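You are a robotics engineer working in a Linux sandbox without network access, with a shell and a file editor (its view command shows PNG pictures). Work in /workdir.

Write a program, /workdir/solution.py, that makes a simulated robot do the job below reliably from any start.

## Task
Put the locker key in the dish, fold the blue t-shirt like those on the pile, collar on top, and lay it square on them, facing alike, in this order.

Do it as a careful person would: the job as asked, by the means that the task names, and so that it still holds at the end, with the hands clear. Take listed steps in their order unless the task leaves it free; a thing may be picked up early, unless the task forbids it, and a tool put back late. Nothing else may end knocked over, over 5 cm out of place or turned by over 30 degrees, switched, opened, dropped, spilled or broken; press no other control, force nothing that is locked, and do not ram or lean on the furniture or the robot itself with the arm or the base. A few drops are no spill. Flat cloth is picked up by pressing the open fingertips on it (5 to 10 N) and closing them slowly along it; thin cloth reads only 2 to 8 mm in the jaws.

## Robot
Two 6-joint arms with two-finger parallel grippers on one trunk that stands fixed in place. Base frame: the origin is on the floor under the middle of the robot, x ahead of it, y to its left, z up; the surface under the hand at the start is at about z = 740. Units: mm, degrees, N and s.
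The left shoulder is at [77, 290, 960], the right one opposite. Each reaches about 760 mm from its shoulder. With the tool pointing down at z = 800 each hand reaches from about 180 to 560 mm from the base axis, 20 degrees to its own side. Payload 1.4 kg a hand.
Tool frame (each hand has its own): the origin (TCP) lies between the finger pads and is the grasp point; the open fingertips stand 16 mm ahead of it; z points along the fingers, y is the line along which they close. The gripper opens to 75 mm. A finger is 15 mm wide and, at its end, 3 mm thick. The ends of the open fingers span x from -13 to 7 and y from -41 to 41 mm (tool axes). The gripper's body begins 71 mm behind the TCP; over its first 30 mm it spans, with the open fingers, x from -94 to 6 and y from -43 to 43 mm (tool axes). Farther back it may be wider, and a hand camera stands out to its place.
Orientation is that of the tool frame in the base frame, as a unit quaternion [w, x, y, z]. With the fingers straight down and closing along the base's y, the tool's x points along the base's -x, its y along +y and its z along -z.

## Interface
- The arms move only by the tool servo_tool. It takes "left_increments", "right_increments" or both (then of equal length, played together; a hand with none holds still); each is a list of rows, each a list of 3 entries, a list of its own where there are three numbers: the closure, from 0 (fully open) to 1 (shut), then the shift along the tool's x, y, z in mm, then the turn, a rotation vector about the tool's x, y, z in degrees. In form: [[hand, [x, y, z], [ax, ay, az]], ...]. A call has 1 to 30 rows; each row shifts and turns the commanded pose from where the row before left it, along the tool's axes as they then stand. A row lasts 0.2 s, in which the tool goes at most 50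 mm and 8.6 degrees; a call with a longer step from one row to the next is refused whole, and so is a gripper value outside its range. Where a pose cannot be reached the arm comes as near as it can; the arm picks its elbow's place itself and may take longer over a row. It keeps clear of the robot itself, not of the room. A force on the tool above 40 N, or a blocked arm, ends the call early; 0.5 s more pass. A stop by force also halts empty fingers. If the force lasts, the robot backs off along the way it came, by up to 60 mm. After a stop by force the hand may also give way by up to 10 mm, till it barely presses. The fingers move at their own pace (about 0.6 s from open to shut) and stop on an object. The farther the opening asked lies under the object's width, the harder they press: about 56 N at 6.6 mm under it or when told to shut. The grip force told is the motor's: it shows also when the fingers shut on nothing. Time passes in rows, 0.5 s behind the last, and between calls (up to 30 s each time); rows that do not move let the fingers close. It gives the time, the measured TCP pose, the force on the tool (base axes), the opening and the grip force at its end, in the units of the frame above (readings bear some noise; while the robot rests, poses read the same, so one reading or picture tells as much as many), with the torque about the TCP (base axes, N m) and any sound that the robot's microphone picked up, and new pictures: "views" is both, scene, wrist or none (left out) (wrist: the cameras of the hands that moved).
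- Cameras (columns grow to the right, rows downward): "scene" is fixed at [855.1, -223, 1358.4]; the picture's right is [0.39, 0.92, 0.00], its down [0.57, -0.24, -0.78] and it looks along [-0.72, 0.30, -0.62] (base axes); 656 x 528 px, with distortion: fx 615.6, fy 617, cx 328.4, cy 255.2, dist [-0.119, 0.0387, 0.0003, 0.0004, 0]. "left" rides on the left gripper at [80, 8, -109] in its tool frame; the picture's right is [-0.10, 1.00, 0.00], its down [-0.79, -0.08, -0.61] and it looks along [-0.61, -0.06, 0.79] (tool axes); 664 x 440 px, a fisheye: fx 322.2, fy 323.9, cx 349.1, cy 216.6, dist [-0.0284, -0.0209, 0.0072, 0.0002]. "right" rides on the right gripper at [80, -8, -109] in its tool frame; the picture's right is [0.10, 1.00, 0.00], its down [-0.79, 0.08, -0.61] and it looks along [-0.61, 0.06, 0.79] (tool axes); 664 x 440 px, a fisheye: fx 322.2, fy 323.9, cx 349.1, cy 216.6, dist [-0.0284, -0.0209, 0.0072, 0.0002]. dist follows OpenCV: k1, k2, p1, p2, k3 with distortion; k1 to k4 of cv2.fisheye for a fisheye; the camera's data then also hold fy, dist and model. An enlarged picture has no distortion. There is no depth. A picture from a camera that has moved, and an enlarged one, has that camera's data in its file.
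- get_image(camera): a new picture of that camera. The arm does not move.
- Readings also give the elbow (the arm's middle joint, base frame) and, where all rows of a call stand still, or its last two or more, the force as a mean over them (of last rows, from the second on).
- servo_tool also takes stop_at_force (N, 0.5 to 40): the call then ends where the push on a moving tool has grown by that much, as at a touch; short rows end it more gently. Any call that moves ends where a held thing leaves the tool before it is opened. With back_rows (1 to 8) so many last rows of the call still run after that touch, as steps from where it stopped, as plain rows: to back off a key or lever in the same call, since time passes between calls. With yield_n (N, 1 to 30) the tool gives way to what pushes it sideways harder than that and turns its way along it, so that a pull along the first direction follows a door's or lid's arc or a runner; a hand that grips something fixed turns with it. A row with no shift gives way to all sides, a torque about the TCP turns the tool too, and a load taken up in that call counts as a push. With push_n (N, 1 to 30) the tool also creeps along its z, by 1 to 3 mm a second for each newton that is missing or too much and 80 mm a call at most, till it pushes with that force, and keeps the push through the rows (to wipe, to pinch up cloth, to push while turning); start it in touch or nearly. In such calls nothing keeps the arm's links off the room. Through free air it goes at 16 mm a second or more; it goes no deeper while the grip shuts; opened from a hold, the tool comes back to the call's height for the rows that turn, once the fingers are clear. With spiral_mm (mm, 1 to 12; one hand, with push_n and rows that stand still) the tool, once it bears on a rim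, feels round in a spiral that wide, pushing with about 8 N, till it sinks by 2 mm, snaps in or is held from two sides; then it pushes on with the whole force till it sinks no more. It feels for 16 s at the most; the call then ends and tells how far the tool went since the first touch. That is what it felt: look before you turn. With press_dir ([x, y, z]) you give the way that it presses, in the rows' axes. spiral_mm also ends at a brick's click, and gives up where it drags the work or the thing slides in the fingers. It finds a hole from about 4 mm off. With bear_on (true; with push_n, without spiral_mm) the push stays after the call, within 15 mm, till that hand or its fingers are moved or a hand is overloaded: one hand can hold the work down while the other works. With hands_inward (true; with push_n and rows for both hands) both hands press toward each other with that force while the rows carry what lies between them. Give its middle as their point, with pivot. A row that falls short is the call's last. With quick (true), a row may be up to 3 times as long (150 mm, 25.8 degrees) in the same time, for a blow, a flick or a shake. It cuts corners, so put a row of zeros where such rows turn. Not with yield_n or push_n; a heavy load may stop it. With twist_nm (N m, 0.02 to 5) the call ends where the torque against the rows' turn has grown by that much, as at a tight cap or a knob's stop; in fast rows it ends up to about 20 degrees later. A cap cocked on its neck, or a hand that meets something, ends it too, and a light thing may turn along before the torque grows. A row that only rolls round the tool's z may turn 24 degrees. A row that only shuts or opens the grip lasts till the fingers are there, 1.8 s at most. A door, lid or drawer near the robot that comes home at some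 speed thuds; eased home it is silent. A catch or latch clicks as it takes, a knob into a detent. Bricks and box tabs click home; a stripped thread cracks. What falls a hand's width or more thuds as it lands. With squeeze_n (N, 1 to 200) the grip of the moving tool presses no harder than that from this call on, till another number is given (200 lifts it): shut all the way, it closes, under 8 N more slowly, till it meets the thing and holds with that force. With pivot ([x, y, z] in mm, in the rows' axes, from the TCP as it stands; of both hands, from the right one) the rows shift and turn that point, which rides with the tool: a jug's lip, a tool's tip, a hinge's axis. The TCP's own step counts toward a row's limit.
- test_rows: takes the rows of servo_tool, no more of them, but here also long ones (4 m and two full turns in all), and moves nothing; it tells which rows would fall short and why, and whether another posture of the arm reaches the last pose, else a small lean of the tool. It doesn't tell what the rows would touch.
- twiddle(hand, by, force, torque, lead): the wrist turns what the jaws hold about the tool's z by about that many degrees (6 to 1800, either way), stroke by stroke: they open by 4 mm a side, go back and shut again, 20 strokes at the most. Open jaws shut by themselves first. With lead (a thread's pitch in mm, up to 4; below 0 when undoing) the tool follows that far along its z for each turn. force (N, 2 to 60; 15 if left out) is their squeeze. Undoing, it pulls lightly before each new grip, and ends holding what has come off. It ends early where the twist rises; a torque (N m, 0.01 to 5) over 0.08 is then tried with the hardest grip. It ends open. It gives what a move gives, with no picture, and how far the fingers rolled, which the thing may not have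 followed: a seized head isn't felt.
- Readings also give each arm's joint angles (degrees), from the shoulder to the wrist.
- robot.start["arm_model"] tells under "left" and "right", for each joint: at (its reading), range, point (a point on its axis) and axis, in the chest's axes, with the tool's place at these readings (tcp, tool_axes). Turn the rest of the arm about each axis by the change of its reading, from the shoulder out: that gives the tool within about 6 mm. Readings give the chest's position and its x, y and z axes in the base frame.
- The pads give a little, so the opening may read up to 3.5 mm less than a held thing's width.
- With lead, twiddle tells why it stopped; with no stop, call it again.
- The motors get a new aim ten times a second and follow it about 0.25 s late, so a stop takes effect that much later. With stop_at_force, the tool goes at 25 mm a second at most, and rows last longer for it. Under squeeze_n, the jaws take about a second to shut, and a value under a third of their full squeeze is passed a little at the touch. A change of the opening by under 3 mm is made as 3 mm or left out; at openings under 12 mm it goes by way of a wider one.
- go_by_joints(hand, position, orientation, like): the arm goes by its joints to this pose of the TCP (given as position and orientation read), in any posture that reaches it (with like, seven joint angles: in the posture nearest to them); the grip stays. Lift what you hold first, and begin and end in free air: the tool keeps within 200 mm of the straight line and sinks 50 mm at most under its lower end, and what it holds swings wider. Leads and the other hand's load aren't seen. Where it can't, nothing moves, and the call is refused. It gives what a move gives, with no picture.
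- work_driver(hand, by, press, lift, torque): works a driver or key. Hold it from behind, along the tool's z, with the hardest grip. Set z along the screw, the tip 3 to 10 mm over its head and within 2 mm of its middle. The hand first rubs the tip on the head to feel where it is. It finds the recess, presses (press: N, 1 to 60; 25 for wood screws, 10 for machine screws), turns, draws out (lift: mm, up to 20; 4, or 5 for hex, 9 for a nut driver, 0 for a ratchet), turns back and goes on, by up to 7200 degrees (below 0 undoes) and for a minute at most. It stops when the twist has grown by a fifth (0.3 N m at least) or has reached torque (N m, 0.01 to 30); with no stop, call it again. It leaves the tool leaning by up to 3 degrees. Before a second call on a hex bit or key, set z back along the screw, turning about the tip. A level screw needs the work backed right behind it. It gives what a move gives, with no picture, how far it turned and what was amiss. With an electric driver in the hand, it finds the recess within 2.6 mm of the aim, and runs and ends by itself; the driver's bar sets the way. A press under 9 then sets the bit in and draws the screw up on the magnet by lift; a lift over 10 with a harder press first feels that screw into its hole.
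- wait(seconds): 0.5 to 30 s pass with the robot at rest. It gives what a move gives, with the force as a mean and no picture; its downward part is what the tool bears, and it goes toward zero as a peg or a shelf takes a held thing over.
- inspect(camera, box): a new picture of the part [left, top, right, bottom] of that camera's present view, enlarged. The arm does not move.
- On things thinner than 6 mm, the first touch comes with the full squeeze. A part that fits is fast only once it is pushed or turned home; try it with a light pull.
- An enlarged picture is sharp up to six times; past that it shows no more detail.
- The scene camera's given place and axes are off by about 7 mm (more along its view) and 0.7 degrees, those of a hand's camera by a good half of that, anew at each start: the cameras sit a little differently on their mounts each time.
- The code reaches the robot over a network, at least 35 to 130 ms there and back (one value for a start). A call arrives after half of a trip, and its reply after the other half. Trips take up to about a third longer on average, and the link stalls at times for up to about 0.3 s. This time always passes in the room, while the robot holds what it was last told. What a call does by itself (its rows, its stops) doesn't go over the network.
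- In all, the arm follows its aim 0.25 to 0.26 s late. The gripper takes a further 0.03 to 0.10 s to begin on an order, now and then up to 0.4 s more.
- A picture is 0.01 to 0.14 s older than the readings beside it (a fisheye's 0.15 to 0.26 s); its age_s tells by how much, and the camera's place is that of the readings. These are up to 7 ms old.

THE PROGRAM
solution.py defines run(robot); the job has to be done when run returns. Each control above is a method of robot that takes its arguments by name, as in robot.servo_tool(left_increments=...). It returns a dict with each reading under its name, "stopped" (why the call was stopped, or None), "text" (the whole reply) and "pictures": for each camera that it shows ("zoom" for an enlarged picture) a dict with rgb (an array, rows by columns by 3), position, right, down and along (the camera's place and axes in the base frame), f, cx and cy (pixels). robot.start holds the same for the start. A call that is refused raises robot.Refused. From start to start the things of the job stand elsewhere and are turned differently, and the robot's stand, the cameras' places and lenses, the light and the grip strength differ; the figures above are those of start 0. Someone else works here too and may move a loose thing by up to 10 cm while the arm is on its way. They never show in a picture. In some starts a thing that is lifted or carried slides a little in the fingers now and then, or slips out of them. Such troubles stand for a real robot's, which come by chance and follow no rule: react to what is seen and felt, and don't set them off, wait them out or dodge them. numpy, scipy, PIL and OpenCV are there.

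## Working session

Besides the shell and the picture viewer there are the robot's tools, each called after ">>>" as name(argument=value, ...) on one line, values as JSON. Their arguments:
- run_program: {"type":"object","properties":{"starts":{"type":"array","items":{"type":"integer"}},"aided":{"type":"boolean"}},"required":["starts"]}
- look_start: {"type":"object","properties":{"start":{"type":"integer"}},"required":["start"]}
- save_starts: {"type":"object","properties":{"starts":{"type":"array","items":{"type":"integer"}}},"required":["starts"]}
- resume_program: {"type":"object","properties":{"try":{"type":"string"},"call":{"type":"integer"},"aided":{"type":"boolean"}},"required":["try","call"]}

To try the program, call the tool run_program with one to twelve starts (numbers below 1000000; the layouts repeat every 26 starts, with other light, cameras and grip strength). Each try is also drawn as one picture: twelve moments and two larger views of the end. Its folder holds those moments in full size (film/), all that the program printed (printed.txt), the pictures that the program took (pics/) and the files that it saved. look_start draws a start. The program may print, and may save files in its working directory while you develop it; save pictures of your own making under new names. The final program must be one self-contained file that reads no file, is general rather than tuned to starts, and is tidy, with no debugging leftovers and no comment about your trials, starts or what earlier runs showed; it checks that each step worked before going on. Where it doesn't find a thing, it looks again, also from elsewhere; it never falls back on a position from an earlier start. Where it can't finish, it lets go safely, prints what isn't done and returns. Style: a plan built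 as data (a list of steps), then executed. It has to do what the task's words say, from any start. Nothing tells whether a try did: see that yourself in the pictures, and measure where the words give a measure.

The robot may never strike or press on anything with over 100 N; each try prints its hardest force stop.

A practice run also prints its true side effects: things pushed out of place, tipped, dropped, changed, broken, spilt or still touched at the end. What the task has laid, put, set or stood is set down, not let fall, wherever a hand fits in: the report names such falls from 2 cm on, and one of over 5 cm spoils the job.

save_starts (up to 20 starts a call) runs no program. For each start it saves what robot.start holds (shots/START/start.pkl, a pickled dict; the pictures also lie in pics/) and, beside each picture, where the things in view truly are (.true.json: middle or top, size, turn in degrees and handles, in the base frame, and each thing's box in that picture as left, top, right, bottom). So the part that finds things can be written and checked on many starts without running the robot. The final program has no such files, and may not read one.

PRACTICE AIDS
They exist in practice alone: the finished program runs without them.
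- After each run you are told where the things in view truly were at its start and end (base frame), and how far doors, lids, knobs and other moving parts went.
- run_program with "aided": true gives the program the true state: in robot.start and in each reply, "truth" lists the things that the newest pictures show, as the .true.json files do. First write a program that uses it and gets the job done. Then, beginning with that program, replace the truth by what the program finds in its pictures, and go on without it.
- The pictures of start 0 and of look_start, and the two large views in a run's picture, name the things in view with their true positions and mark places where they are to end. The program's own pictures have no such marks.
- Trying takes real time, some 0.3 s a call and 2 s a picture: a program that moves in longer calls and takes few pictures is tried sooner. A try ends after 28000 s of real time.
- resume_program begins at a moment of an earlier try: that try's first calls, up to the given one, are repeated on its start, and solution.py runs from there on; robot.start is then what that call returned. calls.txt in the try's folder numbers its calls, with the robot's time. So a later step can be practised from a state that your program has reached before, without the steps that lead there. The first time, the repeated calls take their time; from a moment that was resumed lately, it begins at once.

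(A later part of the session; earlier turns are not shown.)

```bash
cd /workdir; sed -n 250,335p dev/job.py; echo -------; cat dev/shape.py; cat dev/e9.py dev/e10.py dev/final.sh dev/mk.sh dev/head.py
```

```text
        if self.dish_home is not None:
            self.dish = self.dish_with_key(self.dish.at)
            self.slide_dish(self.dish_home, 16)
            self.arms.move(left=CORNERS['left'])

    # ------------------------------------------------------------ the pile
    def see_stripe(self, near):
        """The stripe on top of a pile that stands about there."""
        pose, height = OVER_RIGHT['right'], PILE_HEIGHT + SHIRT_HEIGHT * self.laid
        best = Fit(placed(near, -STRIPE_TO_MIDDLE, 0), near.angle, 0.)
        for y in (np.clip(near.at[1] + 270, -221, -90), None, -300, -60):
            way = pose._replace(tip=vec(pose.tip[0], y, pose.tip[2])) if y else \
                sighting('right', best.at + height * Z, bearing('right', best.at), 400.)
            stripe = find_stripe(self.look(right=way), best.at, best.angle, height, 60.)
            dbg('pile', near[:2], stripe)  # DEV
            if stripe and stripe.score > best.score:
                best = stripe
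            if best.score > 140 or (y is None and best.score > 115):
                break
        if best.score < 100:
            raise Trouble('the pile is not in sight')
        return best

    def see_pile(self, near):
        stripe = self.see_stripe(near)
        self.pile = Fit(placed(stripe, *self.label.at[:2]), stripe.angle + self.label.angle, 1.)

    def drag_pile(self, push):
        """Slides the pile by pressing on its top."""
        points, headings, piles = push_path(self.pile, push, 20)
        points, headings = points + [points[-1] + 14 * toward(headings[-1])], np.r_[headings, headings[-1]]
        ways = [Way(p + (PILE_HEIGHT + 2) * Z, bearing('right', p), 1.) for p in points]
        forces = [5.3 * toward(a) - 6 * Z for a in headings]
        self.arms.move(right=[raised(ways[0], 130), raised(ways[0], 45), raised(ways[0], 22, step=15)])
        self.arms.shove('right', [raised(ways[0], k) for k in (14, 7, 0, 0, 0, 0, 0)] + ways + ways[-1:] * 4,
                        downward(0, 0, 0, 1.5, 3, 4.5, 6) + forces + forces[-1:] + downward(4.8, 2.4, 0))
        self.arms.move(right=raised(ways[-1], 130))
        return push, piles[-1]

    def push_pile(self, pushes):
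        """Slides the pile by its side, with the fingertips just over the table, by the first push that has room."""
        arms = self.arms
        for push in pushes:
            ways, room = side_push(self.pile, push)
            if room > -4 and arms.clear(right=[raised(ways[0], 160), ways[0], ways[-1]]):
                break
        else:
            raise Trouble('the hand cannot get at the pile')
        dbg('push', np.round([push.point.real, push.point.imag, np.degrees(np.angle(push.way)), push.amount]), room, ways[0].roll, ways[0].lean)  # DEV
        _, headings, piles = push_path(self.pile, push, 22)
        table, felt = raised(ways[0], -PUSH_HEIGHT), 4.
        arms.move(right=[raised(table, 170), raised(table, 70), raised(table, 24, step=20)])
        if table.tip[0] > self.front + 20:      # a light touch tells the table's true height
            arms.shove('right', [raised(table, k) for k in (15, 8, 3, 0, 0, 0)], downward(0, 0, 0, 1.5, 3, 4.5))
            felt = np.clip(arms.tip('right')[2] - table.tip[2], -7, 9)
            dbg('felt', arms.tip('right') - table.tip)  # DEV
        with contextlib.suppress(Trouble):      # a push that is stopped short is made up for by the next
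            arms.creep('right', *(raised(w, felt) for w in ways))
        dbg('pushed')  # DEV
        end = arms.way['right']
        end = end._replace(tip=end.tip - .7 * STAND_OFF * toward(headings[-1]) + 14 * Z, step=20)
        arms.move(right=[end, raised(end, 170, step=47)])
        return push, piles[-1]

    def slide_pile(self, goal, leftmost, tolerance):
        """Slides the pile, a push at a time, until it is seen at the goal within so many mm and degrees."""
        in_vain = []

        def off(pile, other):
            return max(norm(pile.at - other.at) / tolerance[0], abs(pile.angle - other.angle) / tolerance[1])
        for count in range(10):
            if off(self.pile, goal) < 1 + .08 * count:
                return
            was = self.pile
            pushes = next_pushes(was, goal, min(self.front + 90, goal.at[0]), leftmost, not self.laid, in_vain)
            if not pushes:
                break
            if not self.laid: dbg('drag', np.round([pushes[0].point.real, np.degrees(np.angle(pushes[0].way)), pushes[0].amount]))  # DEV
            push, expected = self.push_pile(pushes) if self.laid else self.drag_pile(pushes[0])
            self.see_pile(expected)
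            dbg('at', self.pile[:2], goal[:2])  # DEV
            if off(self.pile, was) < .25 * off(expected, was):
                in_vain.append(push)
        if off(self.pile, goal) > 2.2:
            raise Trouble('the pile does not come where it should')

-------


# ---------------------------------------------------------------- outlines (x toward the collar, y to the left)
NEAR_HEM_CORNER = [(0, 80), (0, 0), (80, 0)]
FAR_HEM_CORNER = [(45, 0), (0, 0), (0, -140)]
HALF_NECKLINE = [(0, 0), (2, 45), (8, 60), (18, 69), (8, 78), (0, 100)]
NECKLINE = [(x, -y) for x, y in HALF_NECKLINE[:0:-1]] + HALF_NECKLINE
LENGTH, WIDTH = 352., 272.              # of a folded shirt
HALF_BODY = 245.                        # of the shirt laid flat
STRIPE_TO_MIDDLE, STRIPE_TO_NECK, STRIPE_TO_WAIST, STRIPE_TO_HEM = 47., 198., 139., 440.
REAR_INSET, FORE_INSET = 139., 135.     # from the shirt's middle line to where it is held for a side fold
DISH = rectangle(110, 110)


def table_edge(views):
    """The x of the table's near edge."""
    points = grid((140, 420, -300, 300), 2., TABLE)
    rises = []
    for w in views:
        shade = np.where(w.sample(w.free, points) > 0, w.sample(w.colours().min(2), points), np.nan)
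        rises.append(np.clip(shade[:-4] - shade[4:], -.15, .15))
    return points[2 + np.argmax(np.nansum(np.hstack(rises), 1)), 0, 0]


def find_dish(views):
    return Map(views, View.dark, 14.).fit(DISH, vec(440, 350, 0), 290, span(0, 45, 6))


def free_spot(views, front):
    """A bare place on the table that both hands reach."""
    cloth = Map(views)
    room = cv2.distanceTransform((cloth.value < 0).astype('u1'), cv2.DIST_L2, 3) * cloth.PITCH
    free = cloth.points[(room > 52) & (cloth.points[..., 0] > front + 42) & (cloth.points[..., 1] < 100)]
    if not len(free):
        raise Trouble('there is no bare place to pass the key')
    return level(free[np.argmin(np.linalg.norm(free - vec(60, 300, TABLE), axis=1))])


def find_key(views):
    """The middle of the key's knob, from one picture or more, or None."""
    seen = [(w, p) for w, p in ((w, knob_pixel(w)) for w in views) if p is not None]
    if not seen:
        return None
    guesses = [np.array([w.ground(p, TABLE + h)[0] for w, p in seen]) for h in np.arange(12, 80, 2.)]
    return min(guesses, key=lambda g: g.std(0).sum() + .08 * g[0, 2]).mean(0)


def blade_heading(view, knob):
    """The way that the key's blade points: the darkest grey spoke round the knob."""
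    angles = np.arange(0, 360, 5.)
    ring = np.array([[knob - 6 * Z + r * toward(a) for r in range(26, 38, 2)] for a in angles])
    shade = np.where(view.sample(view.cloth().astype('u1') | ~view.free & 1, ring) > 0, 1,
                     view.sample(view.colours().max(2), ring)).mean(1)
    return angles[np.argmax(np.minimum(np.roll(shade, 4), np.roll(shade, -4)) - shade)]


def find_stripe(views, near, angle, height=4., shortest=140.):
    """The middle of the stripe on a shirt's chest, the way to the collar and, as its score, its length; or None."""
    top = Map(views, View.stripe, height)
    mask = (top.value > 0) & (np.linalg.norm(top.points - level(near), axis=2) < 260)
    parts = blobs(cv2.dilate(mask.astype('u1'), np.ones((15, 15))))
    points = top.points[parts[0] & mask] if parts else []
    if len(points) < 60:
        return None
    along = np.linalg.svd(points - points.mean(0), full_matrices=False)[2][0]
    ends = np.percentile((points - points.mean(0)) @ along, [1, 99])
    if np.ptp(ends) < shortest:
        return None
    middle = level(points.mean(0) + ends.mean() * along)
    return Fit(middle, angle + wrap(heading(along) + 90 - angle, 180), np.ptp(ends))


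def borders(views, pile, height):
    """How far the cloth at a pile reaches from its middle: to the back, the right, the front and the left."""
    top = Map(views, height=height, solid=True)
    mask = (top.value > 0) & (np.linalg.norm(top.points - pile.at, axis=2) < LENGTH)
    parts = blobs(cv2.morphologyEx(mask.astype('u1'), cv2.MORPH_OPEN, np.ones((3, 3))))
    if not parts:
        raise Trouble('the pile is not in sight')
    points = ((top.points[parts[0]] - pile.at) @ rot(Z, pile.angle))[:, :2]
    return np.r_[-points.min(0), points.max(0)]


def corner_lead(view, pile):
    """How far the near left corner of a laid shirt is ahead of the pile's, from a look along their near edge."""
    x, z = np.meshgrid(np.arange(-90, -250, -1.), np.arange(4, 80.))
    wall = placed(pile, 0, WIDTH / 2 - 8) + x[..., None] * toward(pile.angle) + z[..., None] * Z
    edge = x[0, np.argmax(np.cumsum(view.sample(view.cloth().astype('f4'), wall) - .2, 1), 1)]
    return 1.2 * (edge[z[:, 0] > 49].min() - max(edge[z[:, 0] < 38].min(), -LENGTH / 2 - 14))

def zoom(job):
    job.arms.move(right=CORNERS['right'])
    c=job.arms.robot.get_image(camera='scene')['pictures']['scene']
    P=np.array([placed(job.pile,x,y)+z*Z for x in (-190,190) for y in (-150,150) for z in (0,70)])
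    d=(P-c['position'])@np.c_[c['right'],c['down'],c['along']]; uv=d[:,:2]/d[:,2:]; uv=uv*(1-.1*(uv*uv).sum(1,keepdims=True))*c['f']+[c['cx'],c['cy']]
    (u,v),(w,h)=(uv.min(0)+uv.max(0))/2,np.ptp(uv,axis=0); r=max(w/2,h/2*1.23)
    try: cv2.imwrite('zoom.png',job.arms.robot.inspect(camera='scene',box=[max(0,int(u-r)),max(0,int(v-r/1.23)),min(655,int(u+r)),min(527,int(v+r/1.23))])['pictures']['zoom']['rgb'][...,::-1])
    except Exception as e: dbg('zoomfail',e)

def zoom(job):
    job.arms.move(right=CORNERS['right'])
    c=job.arms.robot.get_image(camera='scene')['pictures']['scene']
    P=np.array([placed(job.pile,x,y)+z*Z for x in (-190,190) for y in (-150,150) for z in (0,70)])
    d=(P-c['position'])@np.c_[c['right'],c['down'],c['along']]; uv=d[:,:2]/d[:,2:]; uv=uv*(1-.1*(uv*uv).sum(1,keepdims=True))*c['f']+[c['cx'],c['cy']]
    (u,v),(w,h)=(uv.min(0)+uv.max(0))/2,np.ptp(uv,axis=0); r=max(w/2,h/2*1.23)
    try: cv2.imwrite('zoom.png',job.arms.robot.inspect(camera='scene',box=[max(0,int(u-r)),max(0,int(v-r/1.23)),min(655,int(u+r)),min(527,int(v+r/1.23))])['pictures']['zoom']['rgb'][...,::-1])
    except Exception as e: dbg('zoomfail',e)
PLAN=PLAN[:-2]
#!/bin/bash
cd /workdir; cat dev/head.py dev/base.py dev/see.py dev/cal.py dev/shape.py dev/push.py dev/job.py | grep -v '# DEV$' > solution.py; python3 -m py_compile solution.py; date
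#!/bin/bash
cd /workdir; cat dev/base.py dev/see.py dev/cal.py dev/shape.py dev/push.py dev/dbg.py "$@" > solution.py; python3 -m py_compile solution.py; date
"""Puts the locker key in the dish, folds the t-shirt and lays it square on the pile.

The shirt is spread by its hem, doubled at the waist, and then laid to and fro on the pile so that both of its sides
go under. The dish and the pile are slid to where the work needs them, and are put back at the end.
Lengths are in mm, angles in degrees and forces in N.
"""
```

```bash
cd /workdir; cat dev/base.py
```

```text
import contextlib
import functools
import itertools
import re
from collections import namedtuple

import cv2
import numpy as np
from scipy.spatial.transform import Rotation as Rot

HANDS = ('left', 'right')
SIDE = {'left': 1, 'right': -1}
TABLE = 740.
X, Y, Z = np.eye(3)
DOWN = np.diag([-1., 1, -1])


# ---------------------------------------------------------------- geometry
def vec(*a):
    return np.array(a, float)


def norm(v):
    return np.linalg.norm(v)


def unit(v):
    return np.asarray(v, float) / (norm(v) + 1e-12)


def toward(deg):
    return vec(np.cos(np.radians(deg)), np.sin(np.radians(deg)), 0)


def heading(v):
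    return np.degrees(np.arctan2(v[1], v[0]))


def wrap(deg, period=360.):
    return (deg + period / 2) % period - period / 2


def level(p, height=0.):
    """The point that lies so high over the table below p."""
    return vec(p[0], p[1], TABLE + height)


def rot(axis, deg):
    return Rot.from_rotvec(unit(axis) * np.radians(deg)).as_matrix()


def turn_between(R0, R1):
    return np.degrees(Rot.from_matrix(R0.T @ R1).as_rotvec())


def slerp(R0, R1, t):
    return R0 @ Rot.from_rotvec(np.radians(turn_between(R0, R1)) * t).as_matrix()


# ---------------------------------------------------------------- the arms' kinematics
LOW, HIGH = vec(-148, -88, 2, -85, 5, -116), vec(173, 118, 175, 85, 175, 116)
STIFFNESS = vec(78, 78, 78, 35, 13, 13)      # N m per radian
FRICTION = vec(.3, .45, .45, .8, .35, .3)    # degrees that a joint trails its command, at least
LEAD = vec(2, 2, 2, 3, 3, 3)                 # degrees by which a command may run ahead to make up for a lag
TIP = 12.                                    # cloth is held this far ahead of the TCP


def inverse(hand, p, R):
    """Joint angles for (arrays of) tool poses, and how far they are from the arm's limits."""
    def dot(a, b):
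        return (a * b).sum(-1)
    s, x, z = SIDE[hand], R[..., 0], R[..., 2]
    w = p - 166.3 * z - 44 * x - vec(60, 300 * s, 960)
    az = np.arctan2(w[..., 1], w[..., 0])
    e = np.stack([np.cos(az), np.sin(az), 0 * az], -1)
    n = np.cross(Z, e)
    u = z - dot(z, n)[..., None] * n
    u = u / (np.linalg.norm(u, axis=-1, keepdims=True) + 1e-9)
    w = w - 74 * u
    r, up, upper, fore = dot(w, e) - 20, w[..., 2], 264., 252.24
    d = np.clip(np.hypot(r, up), 30, upper + fore - 1e-6)
    a = np.arctan2(up, r) + np.arccos((upper ** 2 + d * d - fore ** 2) / (2 * upper * d))
    b = np.degrees(a - np.arccos(np.clip((d * d - upper ** 2 - fore ** 2) / (2 * upper * fore), -1, 1))) - 13.76
    x0 = np.cross(n, u)
    q = np.stack([-s * np.degrees(az), 90 - np.degrees(a), np.degrees(a) - b,
                  wrap(b - np.degrees(np.arctan2(u[..., 2], dot(u, e)))),
                  90 + s * np.degrees(np.arcsin(np.clip(dot(z, n), -1, 1))),
                  -s * np.degrees(np.arctan2(dot(x, np.cross(z, x0)), dot(x, x0)))], -1)
    return q, np.minimum(np.minimum(q - LOW, HIGH - q).min(-1), (upper + fore - np.hypot(r, up)) / 2)


def forward(hand, q):
    """The tool's place and axes, and a point and the axis of each joint."""
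    s = SIDE[hand]
    points = [(60, 920), (80, 960), (80, 1224), (325, 1284), (325, 1210), (325, 1174)]
    R, t, axes = np.eye(3), np.zeros(3), []
    for (x, z), axis, deg in zip(points, (-s * Z, Y, Y, Y, s * X, s * Z), q - vec(0, 0, 90, 90, 90, 0)):
        p, step = vec(x, 300 * s, z), rot(axis, deg)
        axes.append((R @ p + t, R @ axis))
        R, t = R @ step, t + R @ (p - step @ p)
    return R @ vec(281, 300 * s, 1043.7) + t, R @ DOWN, axes


def jacobian(hand, q, at):
    return np.array([np.r_[np.cross(axis, at - p) / 1000, axis] for p, axis in forward(hand, q)[2]]).T


def bearing(hand, p):
    """The heading of a point as seen from the arm's base."""
    return heading(p - vec(60, 300 * SIDE[hand], 0))


def tool_pose(tip, roll, lean):
    """The hand is turned by roll about the vertical; then its fingers lean the way of, and by, lean."""
    R = Rot.from_rotvec(np.radians(np.cross(lean, Z))).as_matrix() @ rot(Z, roll) @ DOWN
    return tip - TIP * R[..., 2], R


def reaching(hand, tip, roll, lean, way=None, spare=5.):
    """The lean nearest to the wanted one, along the given heading, at which the arm gets there."""
    more = np.arange(-40, 136, 2.)
    leans = lean + more[:, None] * toward(bearing(hand, tip) if way is None else way)
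    room = inverse(hand, *tool_pose(tip, roll, leans))[1]
    good = room >= min(spare, room.max() - .3)
    return leans[good][np.argmin(abs(more[good]))]


def can_reach(hand, tip, roll, lean, spare=1.):
    return inverse(hand, *tool_pose(tip, roll, lean))[1] >= spare


def pressing(hand, p, R, force):
    """The command that makes the soft arm, held at this pose, exert that force with its fingertips."""
    q = inverse(hand, p, R)[0]
    return forward(hand, q + np.degrees(force @ jacobian(hand, q, p + 16 * R[:, 2])[:3] / STIFFNESS))[:2]


# ---------------------------------------------------------------- moving
Way = namedtuple('Way', 'tip roll grip lean force step', defaults=(None, None, np.zeros(3), np.zeros(3), 47.))


class Trouble(Exception):
    """A step did not come out as it should."""


def joints(reply, hand):
    return np.delete(np.array(reply[hand + '_joint angles'], float), 2)


def increments(start, goals):
    """The rows that lead from a pose through a list of (place, axes, closure)."""
    return [[float(np.clip(grip, 0, 1)), (R0.T @ (p - p0)).tolist(), turn_between(R0, R).tolist()]
            for (p0, R0, *_), (p, R, grip) in zip([start] + goals, goals)]


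class Arms:
    """Moves the fingertips through way points; keeps the commanded poses and the last readings."""

    def __init__(self, robot):
        self.robot, self.now = robot, robot.start
        self.offsets = {h: np.zeros(6) for h in HANDS}
        self.command = {h: self.pose(h) for h in HANDS}
        self.way = {h: Way(p + TIP * R[:, 2], 0., 0.) for h, (p, R) in self.command.items()}
        self.trailing = {h: joints(self.now, h) for h in HANDS}     # where friction alone would leave the joints
        self.adrift = set()
        self.log = [robot.start]  # DEV

    def pose(self, hand):
        return np.array(self.now[hand + '_position']), \
            Rot.from_quat(np.roll(self.now[hand + '_orientation'], -1)).as_matrix()

    def tip(self, hand):
        p, R = forward(hand, joints(self.now, hand) + self.offsets[hand])[:2]
        return p + TIP * R[:, 2]

    def gap(self, hand):
        return self.now[hand + '_finger_gap']

    def aim(self, hand, p, R):
        """The command that brings the hand truly to this pose."""
        return forward(hand, inverse(hand, p, R)[0] - self.offsets[hand])[:2]

    def route(self, ways):
        """The poses, one a row, by which the hands go through their way points in step, and the last way points."""
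        paths, here = {h: [] for h in ways}, {h: self.way[h] for h in ways}
        for i in range(max(map(len, ways.values()))):
            goal, n = {}, 1
            for h in ways:
                w, a = ways[h][min(i, len(ways[h]) - 1)], here[h]
                roll = a.roll if w.roll is None else w.roll
                goal[h] = b = Way(w.tip, roll, a.grip if w.grip is None else w.grip,
                                  reaching(h, w.tip, roll, w.lean), w.force)
                swing = norm(turn_between(tool_pose(a.tip, a.roll, a.lean)[1], tool_pose(b.tip, b.roll, b.lean)[1]))
                n = max(n, int(np.ceil(max(norm(b.tip - a.tip) / w.step, swing / 7.8))))
            for h in ways:
                for t in np.arange(1, n + 1) / n:
                    tip, roll, grip, lean, force = (a + (b - a) * t for a, b in zip(here[h][:5], goal[h][:5]))
                    if not can_reach(h, tip, roll, lean, 3):
                        lean = reaching(h, tip, roll, lean, spare=3.5)
                    paths[h].append((*pressing(h, *tool_pose(tip, roll, lean), force), grip))
            here = goal
        return paths, here

    def clear(self, **ways):
        """Whether the arms can go through these way points without meeting their limits or the robot."""
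        if not all(can_reach(h, w.tip, w.roll, reaching(h, w.tip, w.roll, w.lean)) for h in ways for w in ways[h]):
            return False
        call = {}
        for h, path in self.route(ways)[0].items():
            some = path[::-1 - len(path) // 14][::-1]
            call[h + '_increments'] = increments(self.command[h], [(*self.aim(h, p, R), 0.) for p, R, _ in some])
        text = self.robot.test_rows(**call)['text']
        if 'fall short' in text: dbg('test', text[:150])  # DEV
        return 'would fall short' not in text

    def cut_up(self, goals):
        """Adds goals wherever the step from one to the next is too long for a row."""
        rows, last = [], self.command
        for goal in goals:
            n = 1 + int(max(max(norm(p - last[h][0]) / 49.5, norm(turn_between(last[h][1], R)) / 8.5)
                            for h, (p, R, _) in goal.items()))
            rows += [{h: (last[h][0] + (p - last[h][0]) * k / n, slerp(last[h][1], R, k / n), grip)
                      for h, (p, R, grip) in goal.items()} for k in range(1, n + 1)]
            last = goal
        return rows

    def play(self, paths, views='none', jolts=0):
        """Plays lists of (place, axes, closure), one entry a row, and goes on after so many stops by force."""
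        goals = [{h: (*self.aim(h, p, R), grip) for h, (p, R, grip) in zip(paths, row)} for row in zip(*paths.values())]
        shortfalls = 0
        while goals:
            goals = self.cut_up(goals)
            call = {h + '_increments': increments(self.command[h], [g[h] for g in goals[:30]]) for h in paths}
            if min(inverse(h, *g[h][:2])[1] for h in paths for g in goals) < 0: dbg('UNREACH', [g[0] for g in goals[-1].values()])  # DEV
            self.now = self.robot.servo_tool(**call, views=views if len(goals) <= 30 else 'none')
            early = re.search(r'(?:out of reach.*?|stopped in )row (\d+)', self.now['text'])
            count, stopped = int(early[1]) if early else 30, self.now['stopped']
            done, goals = goals[:count], goals[count:]
            for h in paths:
                self.command[h] = done[-1][h][:2]
                for goal in done:
                    q = inverse(h, *goal[h][:2])[0]
                    self.trailing[h] = np.clip(self.trailing[h], q - FRICTION, q + FRICTION)
            note(self)  # DEV
            if early or stopped:
                self.adrift.update(paths)
                shortfalls += 1
            if stopped or shortfalls > 3:
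                for h in paths:
                    self.take_up(h)
                if 'force' not in str(stopped) or shortfalls > jolts:
                    raise Trouble('the arm stopped: %s' % (stopped or 'out of reach'))
                goals = done[-1:] + goals

    def take_up(self, hand):
        """Goes on from where the hand is read to be."""
        self.command[hand], self.trailing[hand] = self.pose(hand), joints(self.now, hand)
        p, R = forward(hand, inverse(hand, *self.command[hand])[0] + self.offsets[hand])[:2]
        lean = np.degrees(np.arccos(np.clip(-R[2, 2], -1, 1))) * unit(R[:, 2] * vec(1, 1, 0))
        ahead = bearing(hand, p)
        roll = ahead + wrap(heading((tool_pose(p, 0, lean)[1].T @ R)[:, 0] * vec(1, -1, 0)) - ahead)
        self.way[hand] = Way(p + TIP * R[:, 2], roll, 1. if self.gap(hand) < 9 else 1 - self.gap(hand) / 75, lean)

    def resync(self):
        """After a stop the commanded pose is known only roughly; a move by the joints makes it exact again."""
        for h in sorted(self.adrift):
            p, R = self.command[h]
            dbg('resync', h, self.pose(h)[0] - p)  # DEV
            try:
                self.now = self.robot.go_by_joints(hand=h, position=p.tolist(), like=self.now[h + '_joint angles'],
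                                                   orientation=np.roll(Rot.from_matrix(R).as_quat(), 1).tolist())
            except self.robot.Refused:
                dbg('refused')  # DEV
                continue
            note(self)  # DEV
            self.adrift.discard(h)

    def move(self, left=None, right=None, rest=0, settle=False, **options):
        """Both hands go through their way points in step; then they stand for some rows."""
        paths, last = self.route({h: w if isinstance(w, list) else [w] for h, w in zip(HANDS, (left, right)) if w})
        if settle:      # the joints come home from one side, so that their play is always taken up alike
            for h, path in paths.items():
                before = forward(h, inverse(h, *path[-1][:2])[0] - vec(.6, 0, 0, 3, 3, 5))[:2]
                path += [(*before, path[-1][2])] * 2 + path[-1:]
        self.play({h: p + p[-1:] * rest for h, p in paths.items()}, **options)
        self.way.update(last)

    def squeeze(self, hand, grip):
        """Opens or shuts the fingers where the hand stands."""
        self.now = self.robot.servo_tool(**{hand + '_increments': [[grip, [0, 0, 0], [0, 0, 0]]] * 2})
        self.way[hand] = self.way[hand]._replace(grip=grip)
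        note(self)  # DEV
        if self.now['stopped']:
            self.adrift.add(hand)
            self.take_up(hand)

    def creep(self, hand, *ways):
        """Goes to close way points, one a call, and makes up for what the joints are seen to lag."""
        for w in ways:
            w = w._replace(lean=reaching(hand, w.tip, w.roll, w.lean))
            goal, read = inverse(hand, *tool_pose(w.tip, w.roll, w.lean))[0], joints(self.now, hand)
            lead = self.trailing[hand] - read + FRICTION * np.clip((goal - self.offsets[hand] - read) / .2, -1, 1)
            (p0, R0), (p, R) = self.command[hand], forward(hand, goal + np.clip(lead, -LEAD, LEAD))[:2]
            p0, R0 = forward(hand, inverse(hand, p0, R0)[0] + self.offsets[hand])[:2]
            self.play({hand: [(p0 + (p - p0) * t, slerp(R0, R, t), w.grip) for t in (.5, 1, 1)]})
            self.way[hand] = w
            dbg('creep', self.tip(hand) - w.tip, lead)  # DEV

    def shove(self, hand, ways, forces):
        """Takes one hand through close way points, exerting the given force at each."""
        poses = [tool_pose(w.tip, w.roll, reaching(hand, w.tip, w.roll, w.lean)) for w in ways]
        self.play({hand: [(*pressing(hand, *pose, f), ways[0].grip) for pose, f in zip(poses, forces)]})
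        self.way[hand] = ways[-1]._replace(lean=reaching(hand, *ways[-1][:2], ways[-1].lean))

    def pinch(self, left=None, right=None, force=6., **options):
        """Presses the open fingertips on the cloth at these way points and shuts them slowly."""
        ways, paths = {h: w for h, w in (('left', left), ('right', right)) if w}, {}
        for h, w in ways.items():
            a = self.way[h]
            (p0, R0), grip = tool_pose(a.tip, a.roll, a.lean), a.grip
            p, R = tool_pose(w.tip + 4 * Z, w.roll, w.lean)
            q, S = pressing(h, p, R, -force * Z)
            paths[h] = [(p0 + (p + 12 * Z - p0) * t, slerp(R0, R, t), grip) for t in (1 / 3, 2 / 3, 1)] \
                + [(p + (q - p) * t, slerp(R, S, t), grip) for t in (0, .5, 1)] \
                + [(q + 1.2 * Z * (k % 2 == 0), S, min(1, grip + (1 - grip) * k / 5)) for k in range(7)]
        self.play(paths, **options)
        self.way.update({h: w._replace(grip=1.) for h, w in ways.items()})


def upright(hand, spot, roll, grip=None):
    """A way point at which both fingertips stand level, with as little lean as the reach allows."""
    side = roll if abs(wrap(bearing(hand, spot) - roll)) < 90 else roll + 180
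    return Way(spot, roll, grip, reaching(hand, spot, roll, np.zeros(3), side))


def sighting(hand, target, roll, distance=330.):
    """A way point from which the camera sees the target clear of the fingers."""
    lean = np.zeros(3)
    for _ in range(8):
        tip = target - tool_pose(target, roll, lean)[1] @ (vec(80, 0, -109 - TIP) + distance * vec(-.21, 0, .98))
        lean = (lean + reaching(hand, tip, roll, np.zeros(3), spare=7.)) / 2
    return Way(tip, roll, 0., lean)


def raised(way, height, **changes):
    return way._replace(tip=way.tip + height * Z, **changes)


def downward(*forces):
    return [-f * Z for f in forces]
```

```bash
cd /workdir; cat dev/see.py dev/dbg.py; cat /tmp/ah2.py; cat dev/tr.py; cat /tmp/all3.py
```

```text
# ---------------------------------------------------------------- pictures
FINGERS = np.array([[250, 160], [284, 160], [292, 315], [420, 315], [414, 156], [450, 156],    # in the hand's picture
                    [590, 320], [530, 440], [170, 440], [120, 320]])


class View:
    """A hand camera's picture, placed by the arm's joint angles and their offsets."""

    def __init__(self, reply, hand, offsets=np.zeros(6)):
        c = reply['pictures'][hand]
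        self.hand, self.rgb, self.read_at = hand, c['rgb'], np.array(c['position'], float)
        self.read_axes = np.c_[c['right'], c['down'], c['along']]
        self.lens = np.array([[c['f'], 0, c['cx']], [0, c['fy'], c['cy']], [0, 0, 1.]]), np.array(c['dist'], float)
        self.jacobian = jacobian(hand, joints(reply, hand), self.read_at)
        self.free = np.ones(self.rgb.shape[:2], 'u1')
        cv2.fillPoly(self.free, [FINGERS], 0)
        shut = int(1.15 * (75 - reply[hand + '_finger_gap']))
        if shut > 3:
            cv2.rectangle(self.free, (250, 156), (292 + shut, 440), 0, -1)
            cv2.rectangle(self.free, (414 - shut, 156), (450, 440), 0, -1)
        self.place(offsets)

    def place(self, offsets):
        d = self.jacobian @ np.radians(offsets)
        self.at, self.axes = self.read_at + 1000 * d[:3], Rot.from_rotvec(d[3:]).as_matrix() @ self.read_axes

    def pixels(self, points):
        (K, k), d = self.lens, (points - self.at) @ self.axes
        r = np.hypot(d[..., 0], d[..., 1]) + 1e-9
        a = np.arctan2(r, d[..., 2])
        s = a * np.polyval(np.r_[k[::-1], 1], a * a) / r
        return np.where(a < 1.05, K[0, 0] * d[..., 0] * s + K[0, 2], -9).astype('f4'), \
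            (K[1, 1] * d[..., 1] * s + K[1, 2]).astype('f4')

    def rays(self, pixels):
        n = cv2.fisheye.undistortPoints(np.asarray(pixels, float).reshape(-1, 1, 2), *self.lens)[:, 0]
        n = np.c_[n, np.ones(len(n))]
        return n / np.linalg.norm(n, axis=1, keepdims=True)

    def ground(self, pixels, z=TABLE):
        d = self.rays(pixels) @ self.axes.T
        return self.at + d * ((z - self.at[2]) / d[:, 2])[:, None]

    def sample(self, image, points):
        return cv2.remap(image, *self.pixels(points), cv2.INTER_LINEAR)

    @functools.cache
    def colours(self):
        """The picture's colours as fractions of the table's."""
        rgb = cv2.GaussianBlur(self.rgb, (0, 0), .8).astype('f4') + 2
        grey = rgb.mean(2)
        return rgb / np.median(rgb[(grey > .85 * np.percentile(grey[self.free > 0], 93)) & (self.free > 0)], 0)

    def cloth(self):
        c = self.colours()
        return (c[..., 2] > 1.25 * c[..., 0]) & (c.mean(2) < .7) | self.stripe()

    def stripe(self):
        r, g, b = np.moveaxis(self.colours(), 2, 0)
        return (r - b > .14) & (r > 1.2 * b) & (g - b > .2 * (r - b))

    def dark(self):
        c = self.colours()
        return (c[..., 2] < 1.25 * c[..., 0]) & (c.max(2) < .45)


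def grid(box, pitch, z):
    """Points at height z over (x0, x1, y0, y1), laid out as a picture with the far left corner first."""
    x, y = np.meshgrid(np.arange(box[1], box[0], -pitch), np.arange(box[3], box[2], -pitch), indexing='ij')
    return np.dstack([x, y, np.full(x.shape, z)])


def blobs(mask):
    """The connected parts of a mask, the largest first."""
    _, labels, stats, _ = cv2.connectedComponentsWithStats(mask.astype('u1'))
    return [labels == k + 1 for k in np.argsort(-stats[1:, cv2.CC_STAT_AREA])[:8]]


def knob_pixel(view):
    """Where the key's red knob is in the picture, or None."""
    c = view.colours()
    red = (c[..., 0] > 1.9 * c[..., 1]) & (c[..., 0] > 1.9 * c[..., 2]) & (c[..., 1] < 1.35 * c[..., 2]) \
        & (c[..., 0] > .2) & (view.free > 0)
    for blob in blobs(cv2.morphologyEx(red.astype('u1'), cv2.MORPH_CLOSE, np.ones((5, 5)))):
        hull = cv2.convexHull(cv2.findNonZero(blob.astype('u1')))
        m = cv2.moments(hull)
        if m['m00'] < 40 or not view.free[cv2.dilate(blob.astype('u1'), np.ones((5, 5))) > 0].all():
            continue
        pixel = vec(m['m10'], m['m01']) / m['m00']
        width = 2 * np.sqrt(m['m00'] / np.pi) * norm(view.ground(pixel, TABLE + 12)[0] - view.at) / view.lens[0][0, 0]
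        if 22 < width < 46:
            return pixel


Fit = namedtuple('Fit', 'at angle score')


class Map:
    """A top view of one kind of thing, by the nearest camera: 1 where it is, -1 where it is not, 0 where none sees."""
    BOX, PITCH = (120, 980, -860, 780), 2.

    def __init__(self, views, kind=View.cloth, height=3., solid=False):
        points = grid(self.BOX, self.PITCH, TABLE + height)
        self.points, self.value = points, np.zeros(points.shape[:2], 'f4')
        nearest = np.full(self.value.shape, np.inf)
        for w in views:
            distance = np.linalg.norm(points - w.at, axis=2)
            seen = (w.sample(w.free.astype('f4'), points) > .99) & (distance < nearest)
            mask = kind(w).astype('f4')
            value = w.sample(mask, points)
            if solid:       # the sides of a block show beside its top; its foot tells them apart
                value = np.minimum(value, w.sample(mask, points - height * Z))
            self.value[seen], nearest[seen] = 2 * value[seen] - 1, distance[seen]

    def cell(self, p):
        return np.stack([self.BOX[3] - p[..., 1], self.BOX[1] - p[..., 0]], -1) / self.PITCH

    def extent(self, start, angle, limit, width=16.):
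        """How far the thing reaches from a point along a heading."""
        steps = np.arange(0, limit, 1.)
        points = start + steps[:, None, None] * toward(angle) + span(0, width / 2)[:, None] * toward(angle + 90)
        value = cv2.remap(self.value, *np.moveaxis(self.cell(points), 2, 0).astype('f4'), cv2.INTER_LINEAR).mean(1)
        return steps[np.argmax(np.cumsum(np.where(value > 0, .5, 1) * value))]

    def fit(self, outline, near, radius, angles, band=9):
        """Where, and how turned, a piece of outline (the thing on its left) fits best; the score is 1 at most."""
        line = np.vstack([np.linspace(a, b, int(norm(np.subtract(b, a))) + 1) for a, b in zip(outline, outline[1:])])
        inward = np.gradient(line, axis=0) @ [[0, 1], [-1, 0]]
        inward /= np.linalg.norm(inward, axis=1, keepdims=True) + 1e-9
        depth = np.arange(-band + .5, band)
        probes = np.pad((line + depth[:, None, None] * inward).reshape(-1, 2), ((0, 0), (0, 1)))
        weight = np.repeat(np.sign(depth), len(line)) / len(probes)
        k, r = int(np.linalg.norm(probes, axis=1).max() / self.PITCH) + 2, int(radius / self.PITCH)
        u, v = np.rint(self.cell(near)).astype(int)
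        patch = cv2.warpAffine(self.value, vec([1, 0, k + r - u], [0, 1, k + r - v]), (2 * (k + r) + 1,) * 2)
        best = Fit(level(near), 0., -1.)
        for angle in angles:
            kernel = np.zeros((2 * k + 1,) * 2, 'f4')
            np.add.at(kernel, tuple(np.rint(k - (probes @ rot(Z, angle).T)[:, :2] / self.PITCH).astype(int).T), weight)
            _, score, _, (du, dv) = cv2.minMaxLoc(cv2.matchTemplate(patch, kernel, cv2.TM_CCORR))
            if score > best.score:
                best = Fit(vec(self.BOX[1] - (v + dv - r) * self.PITCH, self.BOX[3] - (u + du - r) * self.PITCH, TABLE),
                           float(angle), score)
        return best


def placed(fit, x, y):
    """The point (x, y) of a fitted thing, on the table."""
    return fit.at + x * toward(fit.angle) + y * toward(fit.angle + 90)


def rectangle(length, width):
    return [(length / 2 * i, width / 2 * j) for i, j in ((1, 1), (-1, 1), (-1, -1), (1, -1), (1, 1))]


def span(middle, half, step=2.):
    return middle + np.arange(-half, half + .01, step)

# DEVBLOCK
import pickle, os, time
np.set_printoptions(precision=1,suppress=True,linewidth=160)
T0=[time.time()]
def dbg(*a):
    with open('dbg.txt','a') as f: print(*a,file=f)
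def note(s):
    r=s.now; r['cmd']=dict(s.command); r['offsets']=s.offsets; s.log.append(r)
    out=f"#{len(s.log)-1} t={r['t']} ({time.time()-T0[0]:.0f}s) {''.join(k[0] for k in r.get('pictures',{}))}"; T0[0]=time.time()
    for h in HANDS:
        p,R=s.pose(h)
        out+=f" | {h[0]} {p.round().astype(int)} e{(p-s.command[h][0]).round().astype(int)} F{np.round(r[h+'_contact_force']).astype(int)} g{r[h+'_finger_gap']}"
    dbg(out, r['stopped'] or '', [l for l in r['text'].split('\n') if not l.startswith(('t:','left_','right_','chest','left joints','right joints'))] or '')
def save(s): pickle.dump(s.log,open('log.pkl','wb'))
def variant(): return int(os.getcwd().split('start')[-1].split('_')[0])//26
def truth(s,name='blue t-shirt'):
    for r in s.log[::-1]:
        for t in r.get('truth',[]):
            if t['name']==name and 'centre' in t: return t
# ENDDEV
import sys; sys.path.insert(0,'/workdir/dev')
from tr import *
rows=[]
for tag in sys.argv[1:]:
  for d in runs(tag):
    try: log=load(d)
    except Exception: continue
    R={}; pile=None; off=log[-1]['offsets']
    for l in open(d+'/dbg.txt'):
        if l[0]=='#': n=int(l[1:].split()[0])
        if l.startswith('mark'): pile=upper(log,n)
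        if l.startswith('close'):
            v=nums(l); t=shirt(log,n)
            if not t: continue
            seen=Fit(vec(*v[5:8]),v[8],1)
            s=Fit(placed(Fit(level(t['neck']),v[8],1),-208,0),v[8],1)
            (a,b)=[loc(s,p) for p in t['own_corners'][:2]]
            R['hem']=(a[0],b[0],b[1]); R['box']=[loc(s,p)[0] for p in t['corners'][:2]]
        if l.startswith('reach'):
            v=nums(l); R['back']=v[0]; R['ahead']=min(v[1]-22,np.clip(440-2*v[0]-28,130 if tag>='057' else 0,165))
        if l.startswith('gaps') and 'back' in R: R.setdefault('g',[]).append(nums(l))
        if l.startswith('inward'): R['in']=round(nums(l)[0])
        if l.startswith('laid0') and pile:
            t=shirt(log,n)
            R['gend']=[r['right_finger_gap'] for r in log[n-8:n] if r['right_finger_gap']<15][-1:]
            if t: c=[loc(pile,p)[:2] for p in t['corners']]; c=sorted(c,key=lambda p:(p[0]>0,-p[1])); R['c']=c; R['n']=loc(pile,t['neck'])[:2]; R['hl']=[loc(pile,p)[0]+42 for p in t['own_corners'][:2]]
    if 'c' in R and 'hem' in R: rows.append((d[-13:-10]+d[-5:],R))
for n,r in sorted(rows,key=lambda r:r[1]['hl'][0]-r[1]['hem'][0]):
    print(n,'dL %4d dR %4d'%(r['hl'][0]-r['hem'][0],r['hl'][1]-r['hem'][1]),'hem',j(list(r['hem'])),'box',j(r['box']),'back',int(r['back']),'ahead',int(r['ahead']),'margin',int(r['hem'][1]-r['ahead']),'in',r.get('in'),'g',j(r['g']),r['gend'],'shear',r['c'][0][0]-r['c'][1][0],'neck',j(r['n']))
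import sys; sys.path.insert(0,'/workdir/dev')
from o import *
def nums(l): return [float(x) for x in re.findall(r'-?\d+\.?\d*(?:e-?\d+)?',re.sub(r'np\.float\d+','',l))]
def shirt(log,n):
    for r in log[n::-1][:3]:
        for t in r.get('truth',[]):
            if t['name']=='blue t-shirt': return t
def upper(log,n):
    for r in log[n::-1]:
        for t in r.get('truth',[]):
            if t['name'].startswith('folded') and t['centre'][2]>760:
                f=Fit(level(t['centre']),wrap(t['yaw']+90+30,180)-30,1); return f._replace(at=placed(f,*SHIFT))
SHIFT=(0,0)
def loc(fit,p): return ((np.array(p)-fit.at)@rot(Z,fit.angle)).round().astype(int).tolist()
def j(x): return str(x).replace(' ','').replace('],[',' ').replace('[','').replace(']','')
if __name__=='__main__':
  for d in runs(sys.argv[1]):
    log=load(d); pile=None; name=d.split('start')[-1]
    for l in open(d+'/dbg.txt'):
        if l[0]=='#': n=int(l[1:].split()[0])
        if l.startswith('mark'):
            v=nums(l); m=Fit(vec(v[0],v[1],740),v[3],1); pile=upper(log,n)
            if 'm' in sys.argv[2]: print(name,'mark',loc(pile,m.at)[:2],round(m.angle-pile.angle,1))
        if l.startswith('=='): step=l.split()[1]
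        if l.startswith('half ') and 'h' in sys.argv[2]:
            v=nums(l); s=Fit(vec(v[0],v[1],740),v[3],1); t=shirt(log,n)
            print(name,'half hem',j([loc(s,p)[:2] for p in t['own_corners'][:2]]),'neck',j(loc(s,t['neck'])[:2]),'box',j([loc(s,p)[:2] for p in t['corners'][:2]]))
        if l.startswith('lay') and 'l' in sys.argv[2] or l.startswith('laid') and 'f' in sys.argv[2] and pile:
            t=shirt(log,n)
            if t: print(name,l[:5].strip(),j([loc(pile,p)[:2] for p in t['corners']]),'| neck',j(loc(pile,t['neck'])),'| top',int(t['top_z']-779),'hem',j([loc(pile,p)[0] for p in t['own_corners'][:2]]))
            if l.startswith('laid '): pile=None
import sys; sys.path.insert(0,'/workdir/dev')
from o import *
key=sys.argv[2]; box={'flat':(150,850,-210,490),'half':(220,820,-180,420),'laid ':(240,760,-610,-90)}[key]
ims=[];lab=[]; D=runs(sys.argv[1])
for d in D:
    log=load(d); off=log[-1]['offsets']; r=log[index(d,key)]
    if key=='laid ': im=ortho(View(r,'right',off['right']),box,1.3,800)
    else:
        a,b=[ortho(View(r,h,off[h]),box,1.3,745) for h in HANDS]; k=a.shape[1]//2+25; im=np.hstack([a[:,:k],b[:,k:]])
    ims.append(cv2.resize(im,(400,400),interpolation=cv2.INTER_AREA)); lab.append(d[-4:]+key)
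sheet(ims,4,380,lab)
```

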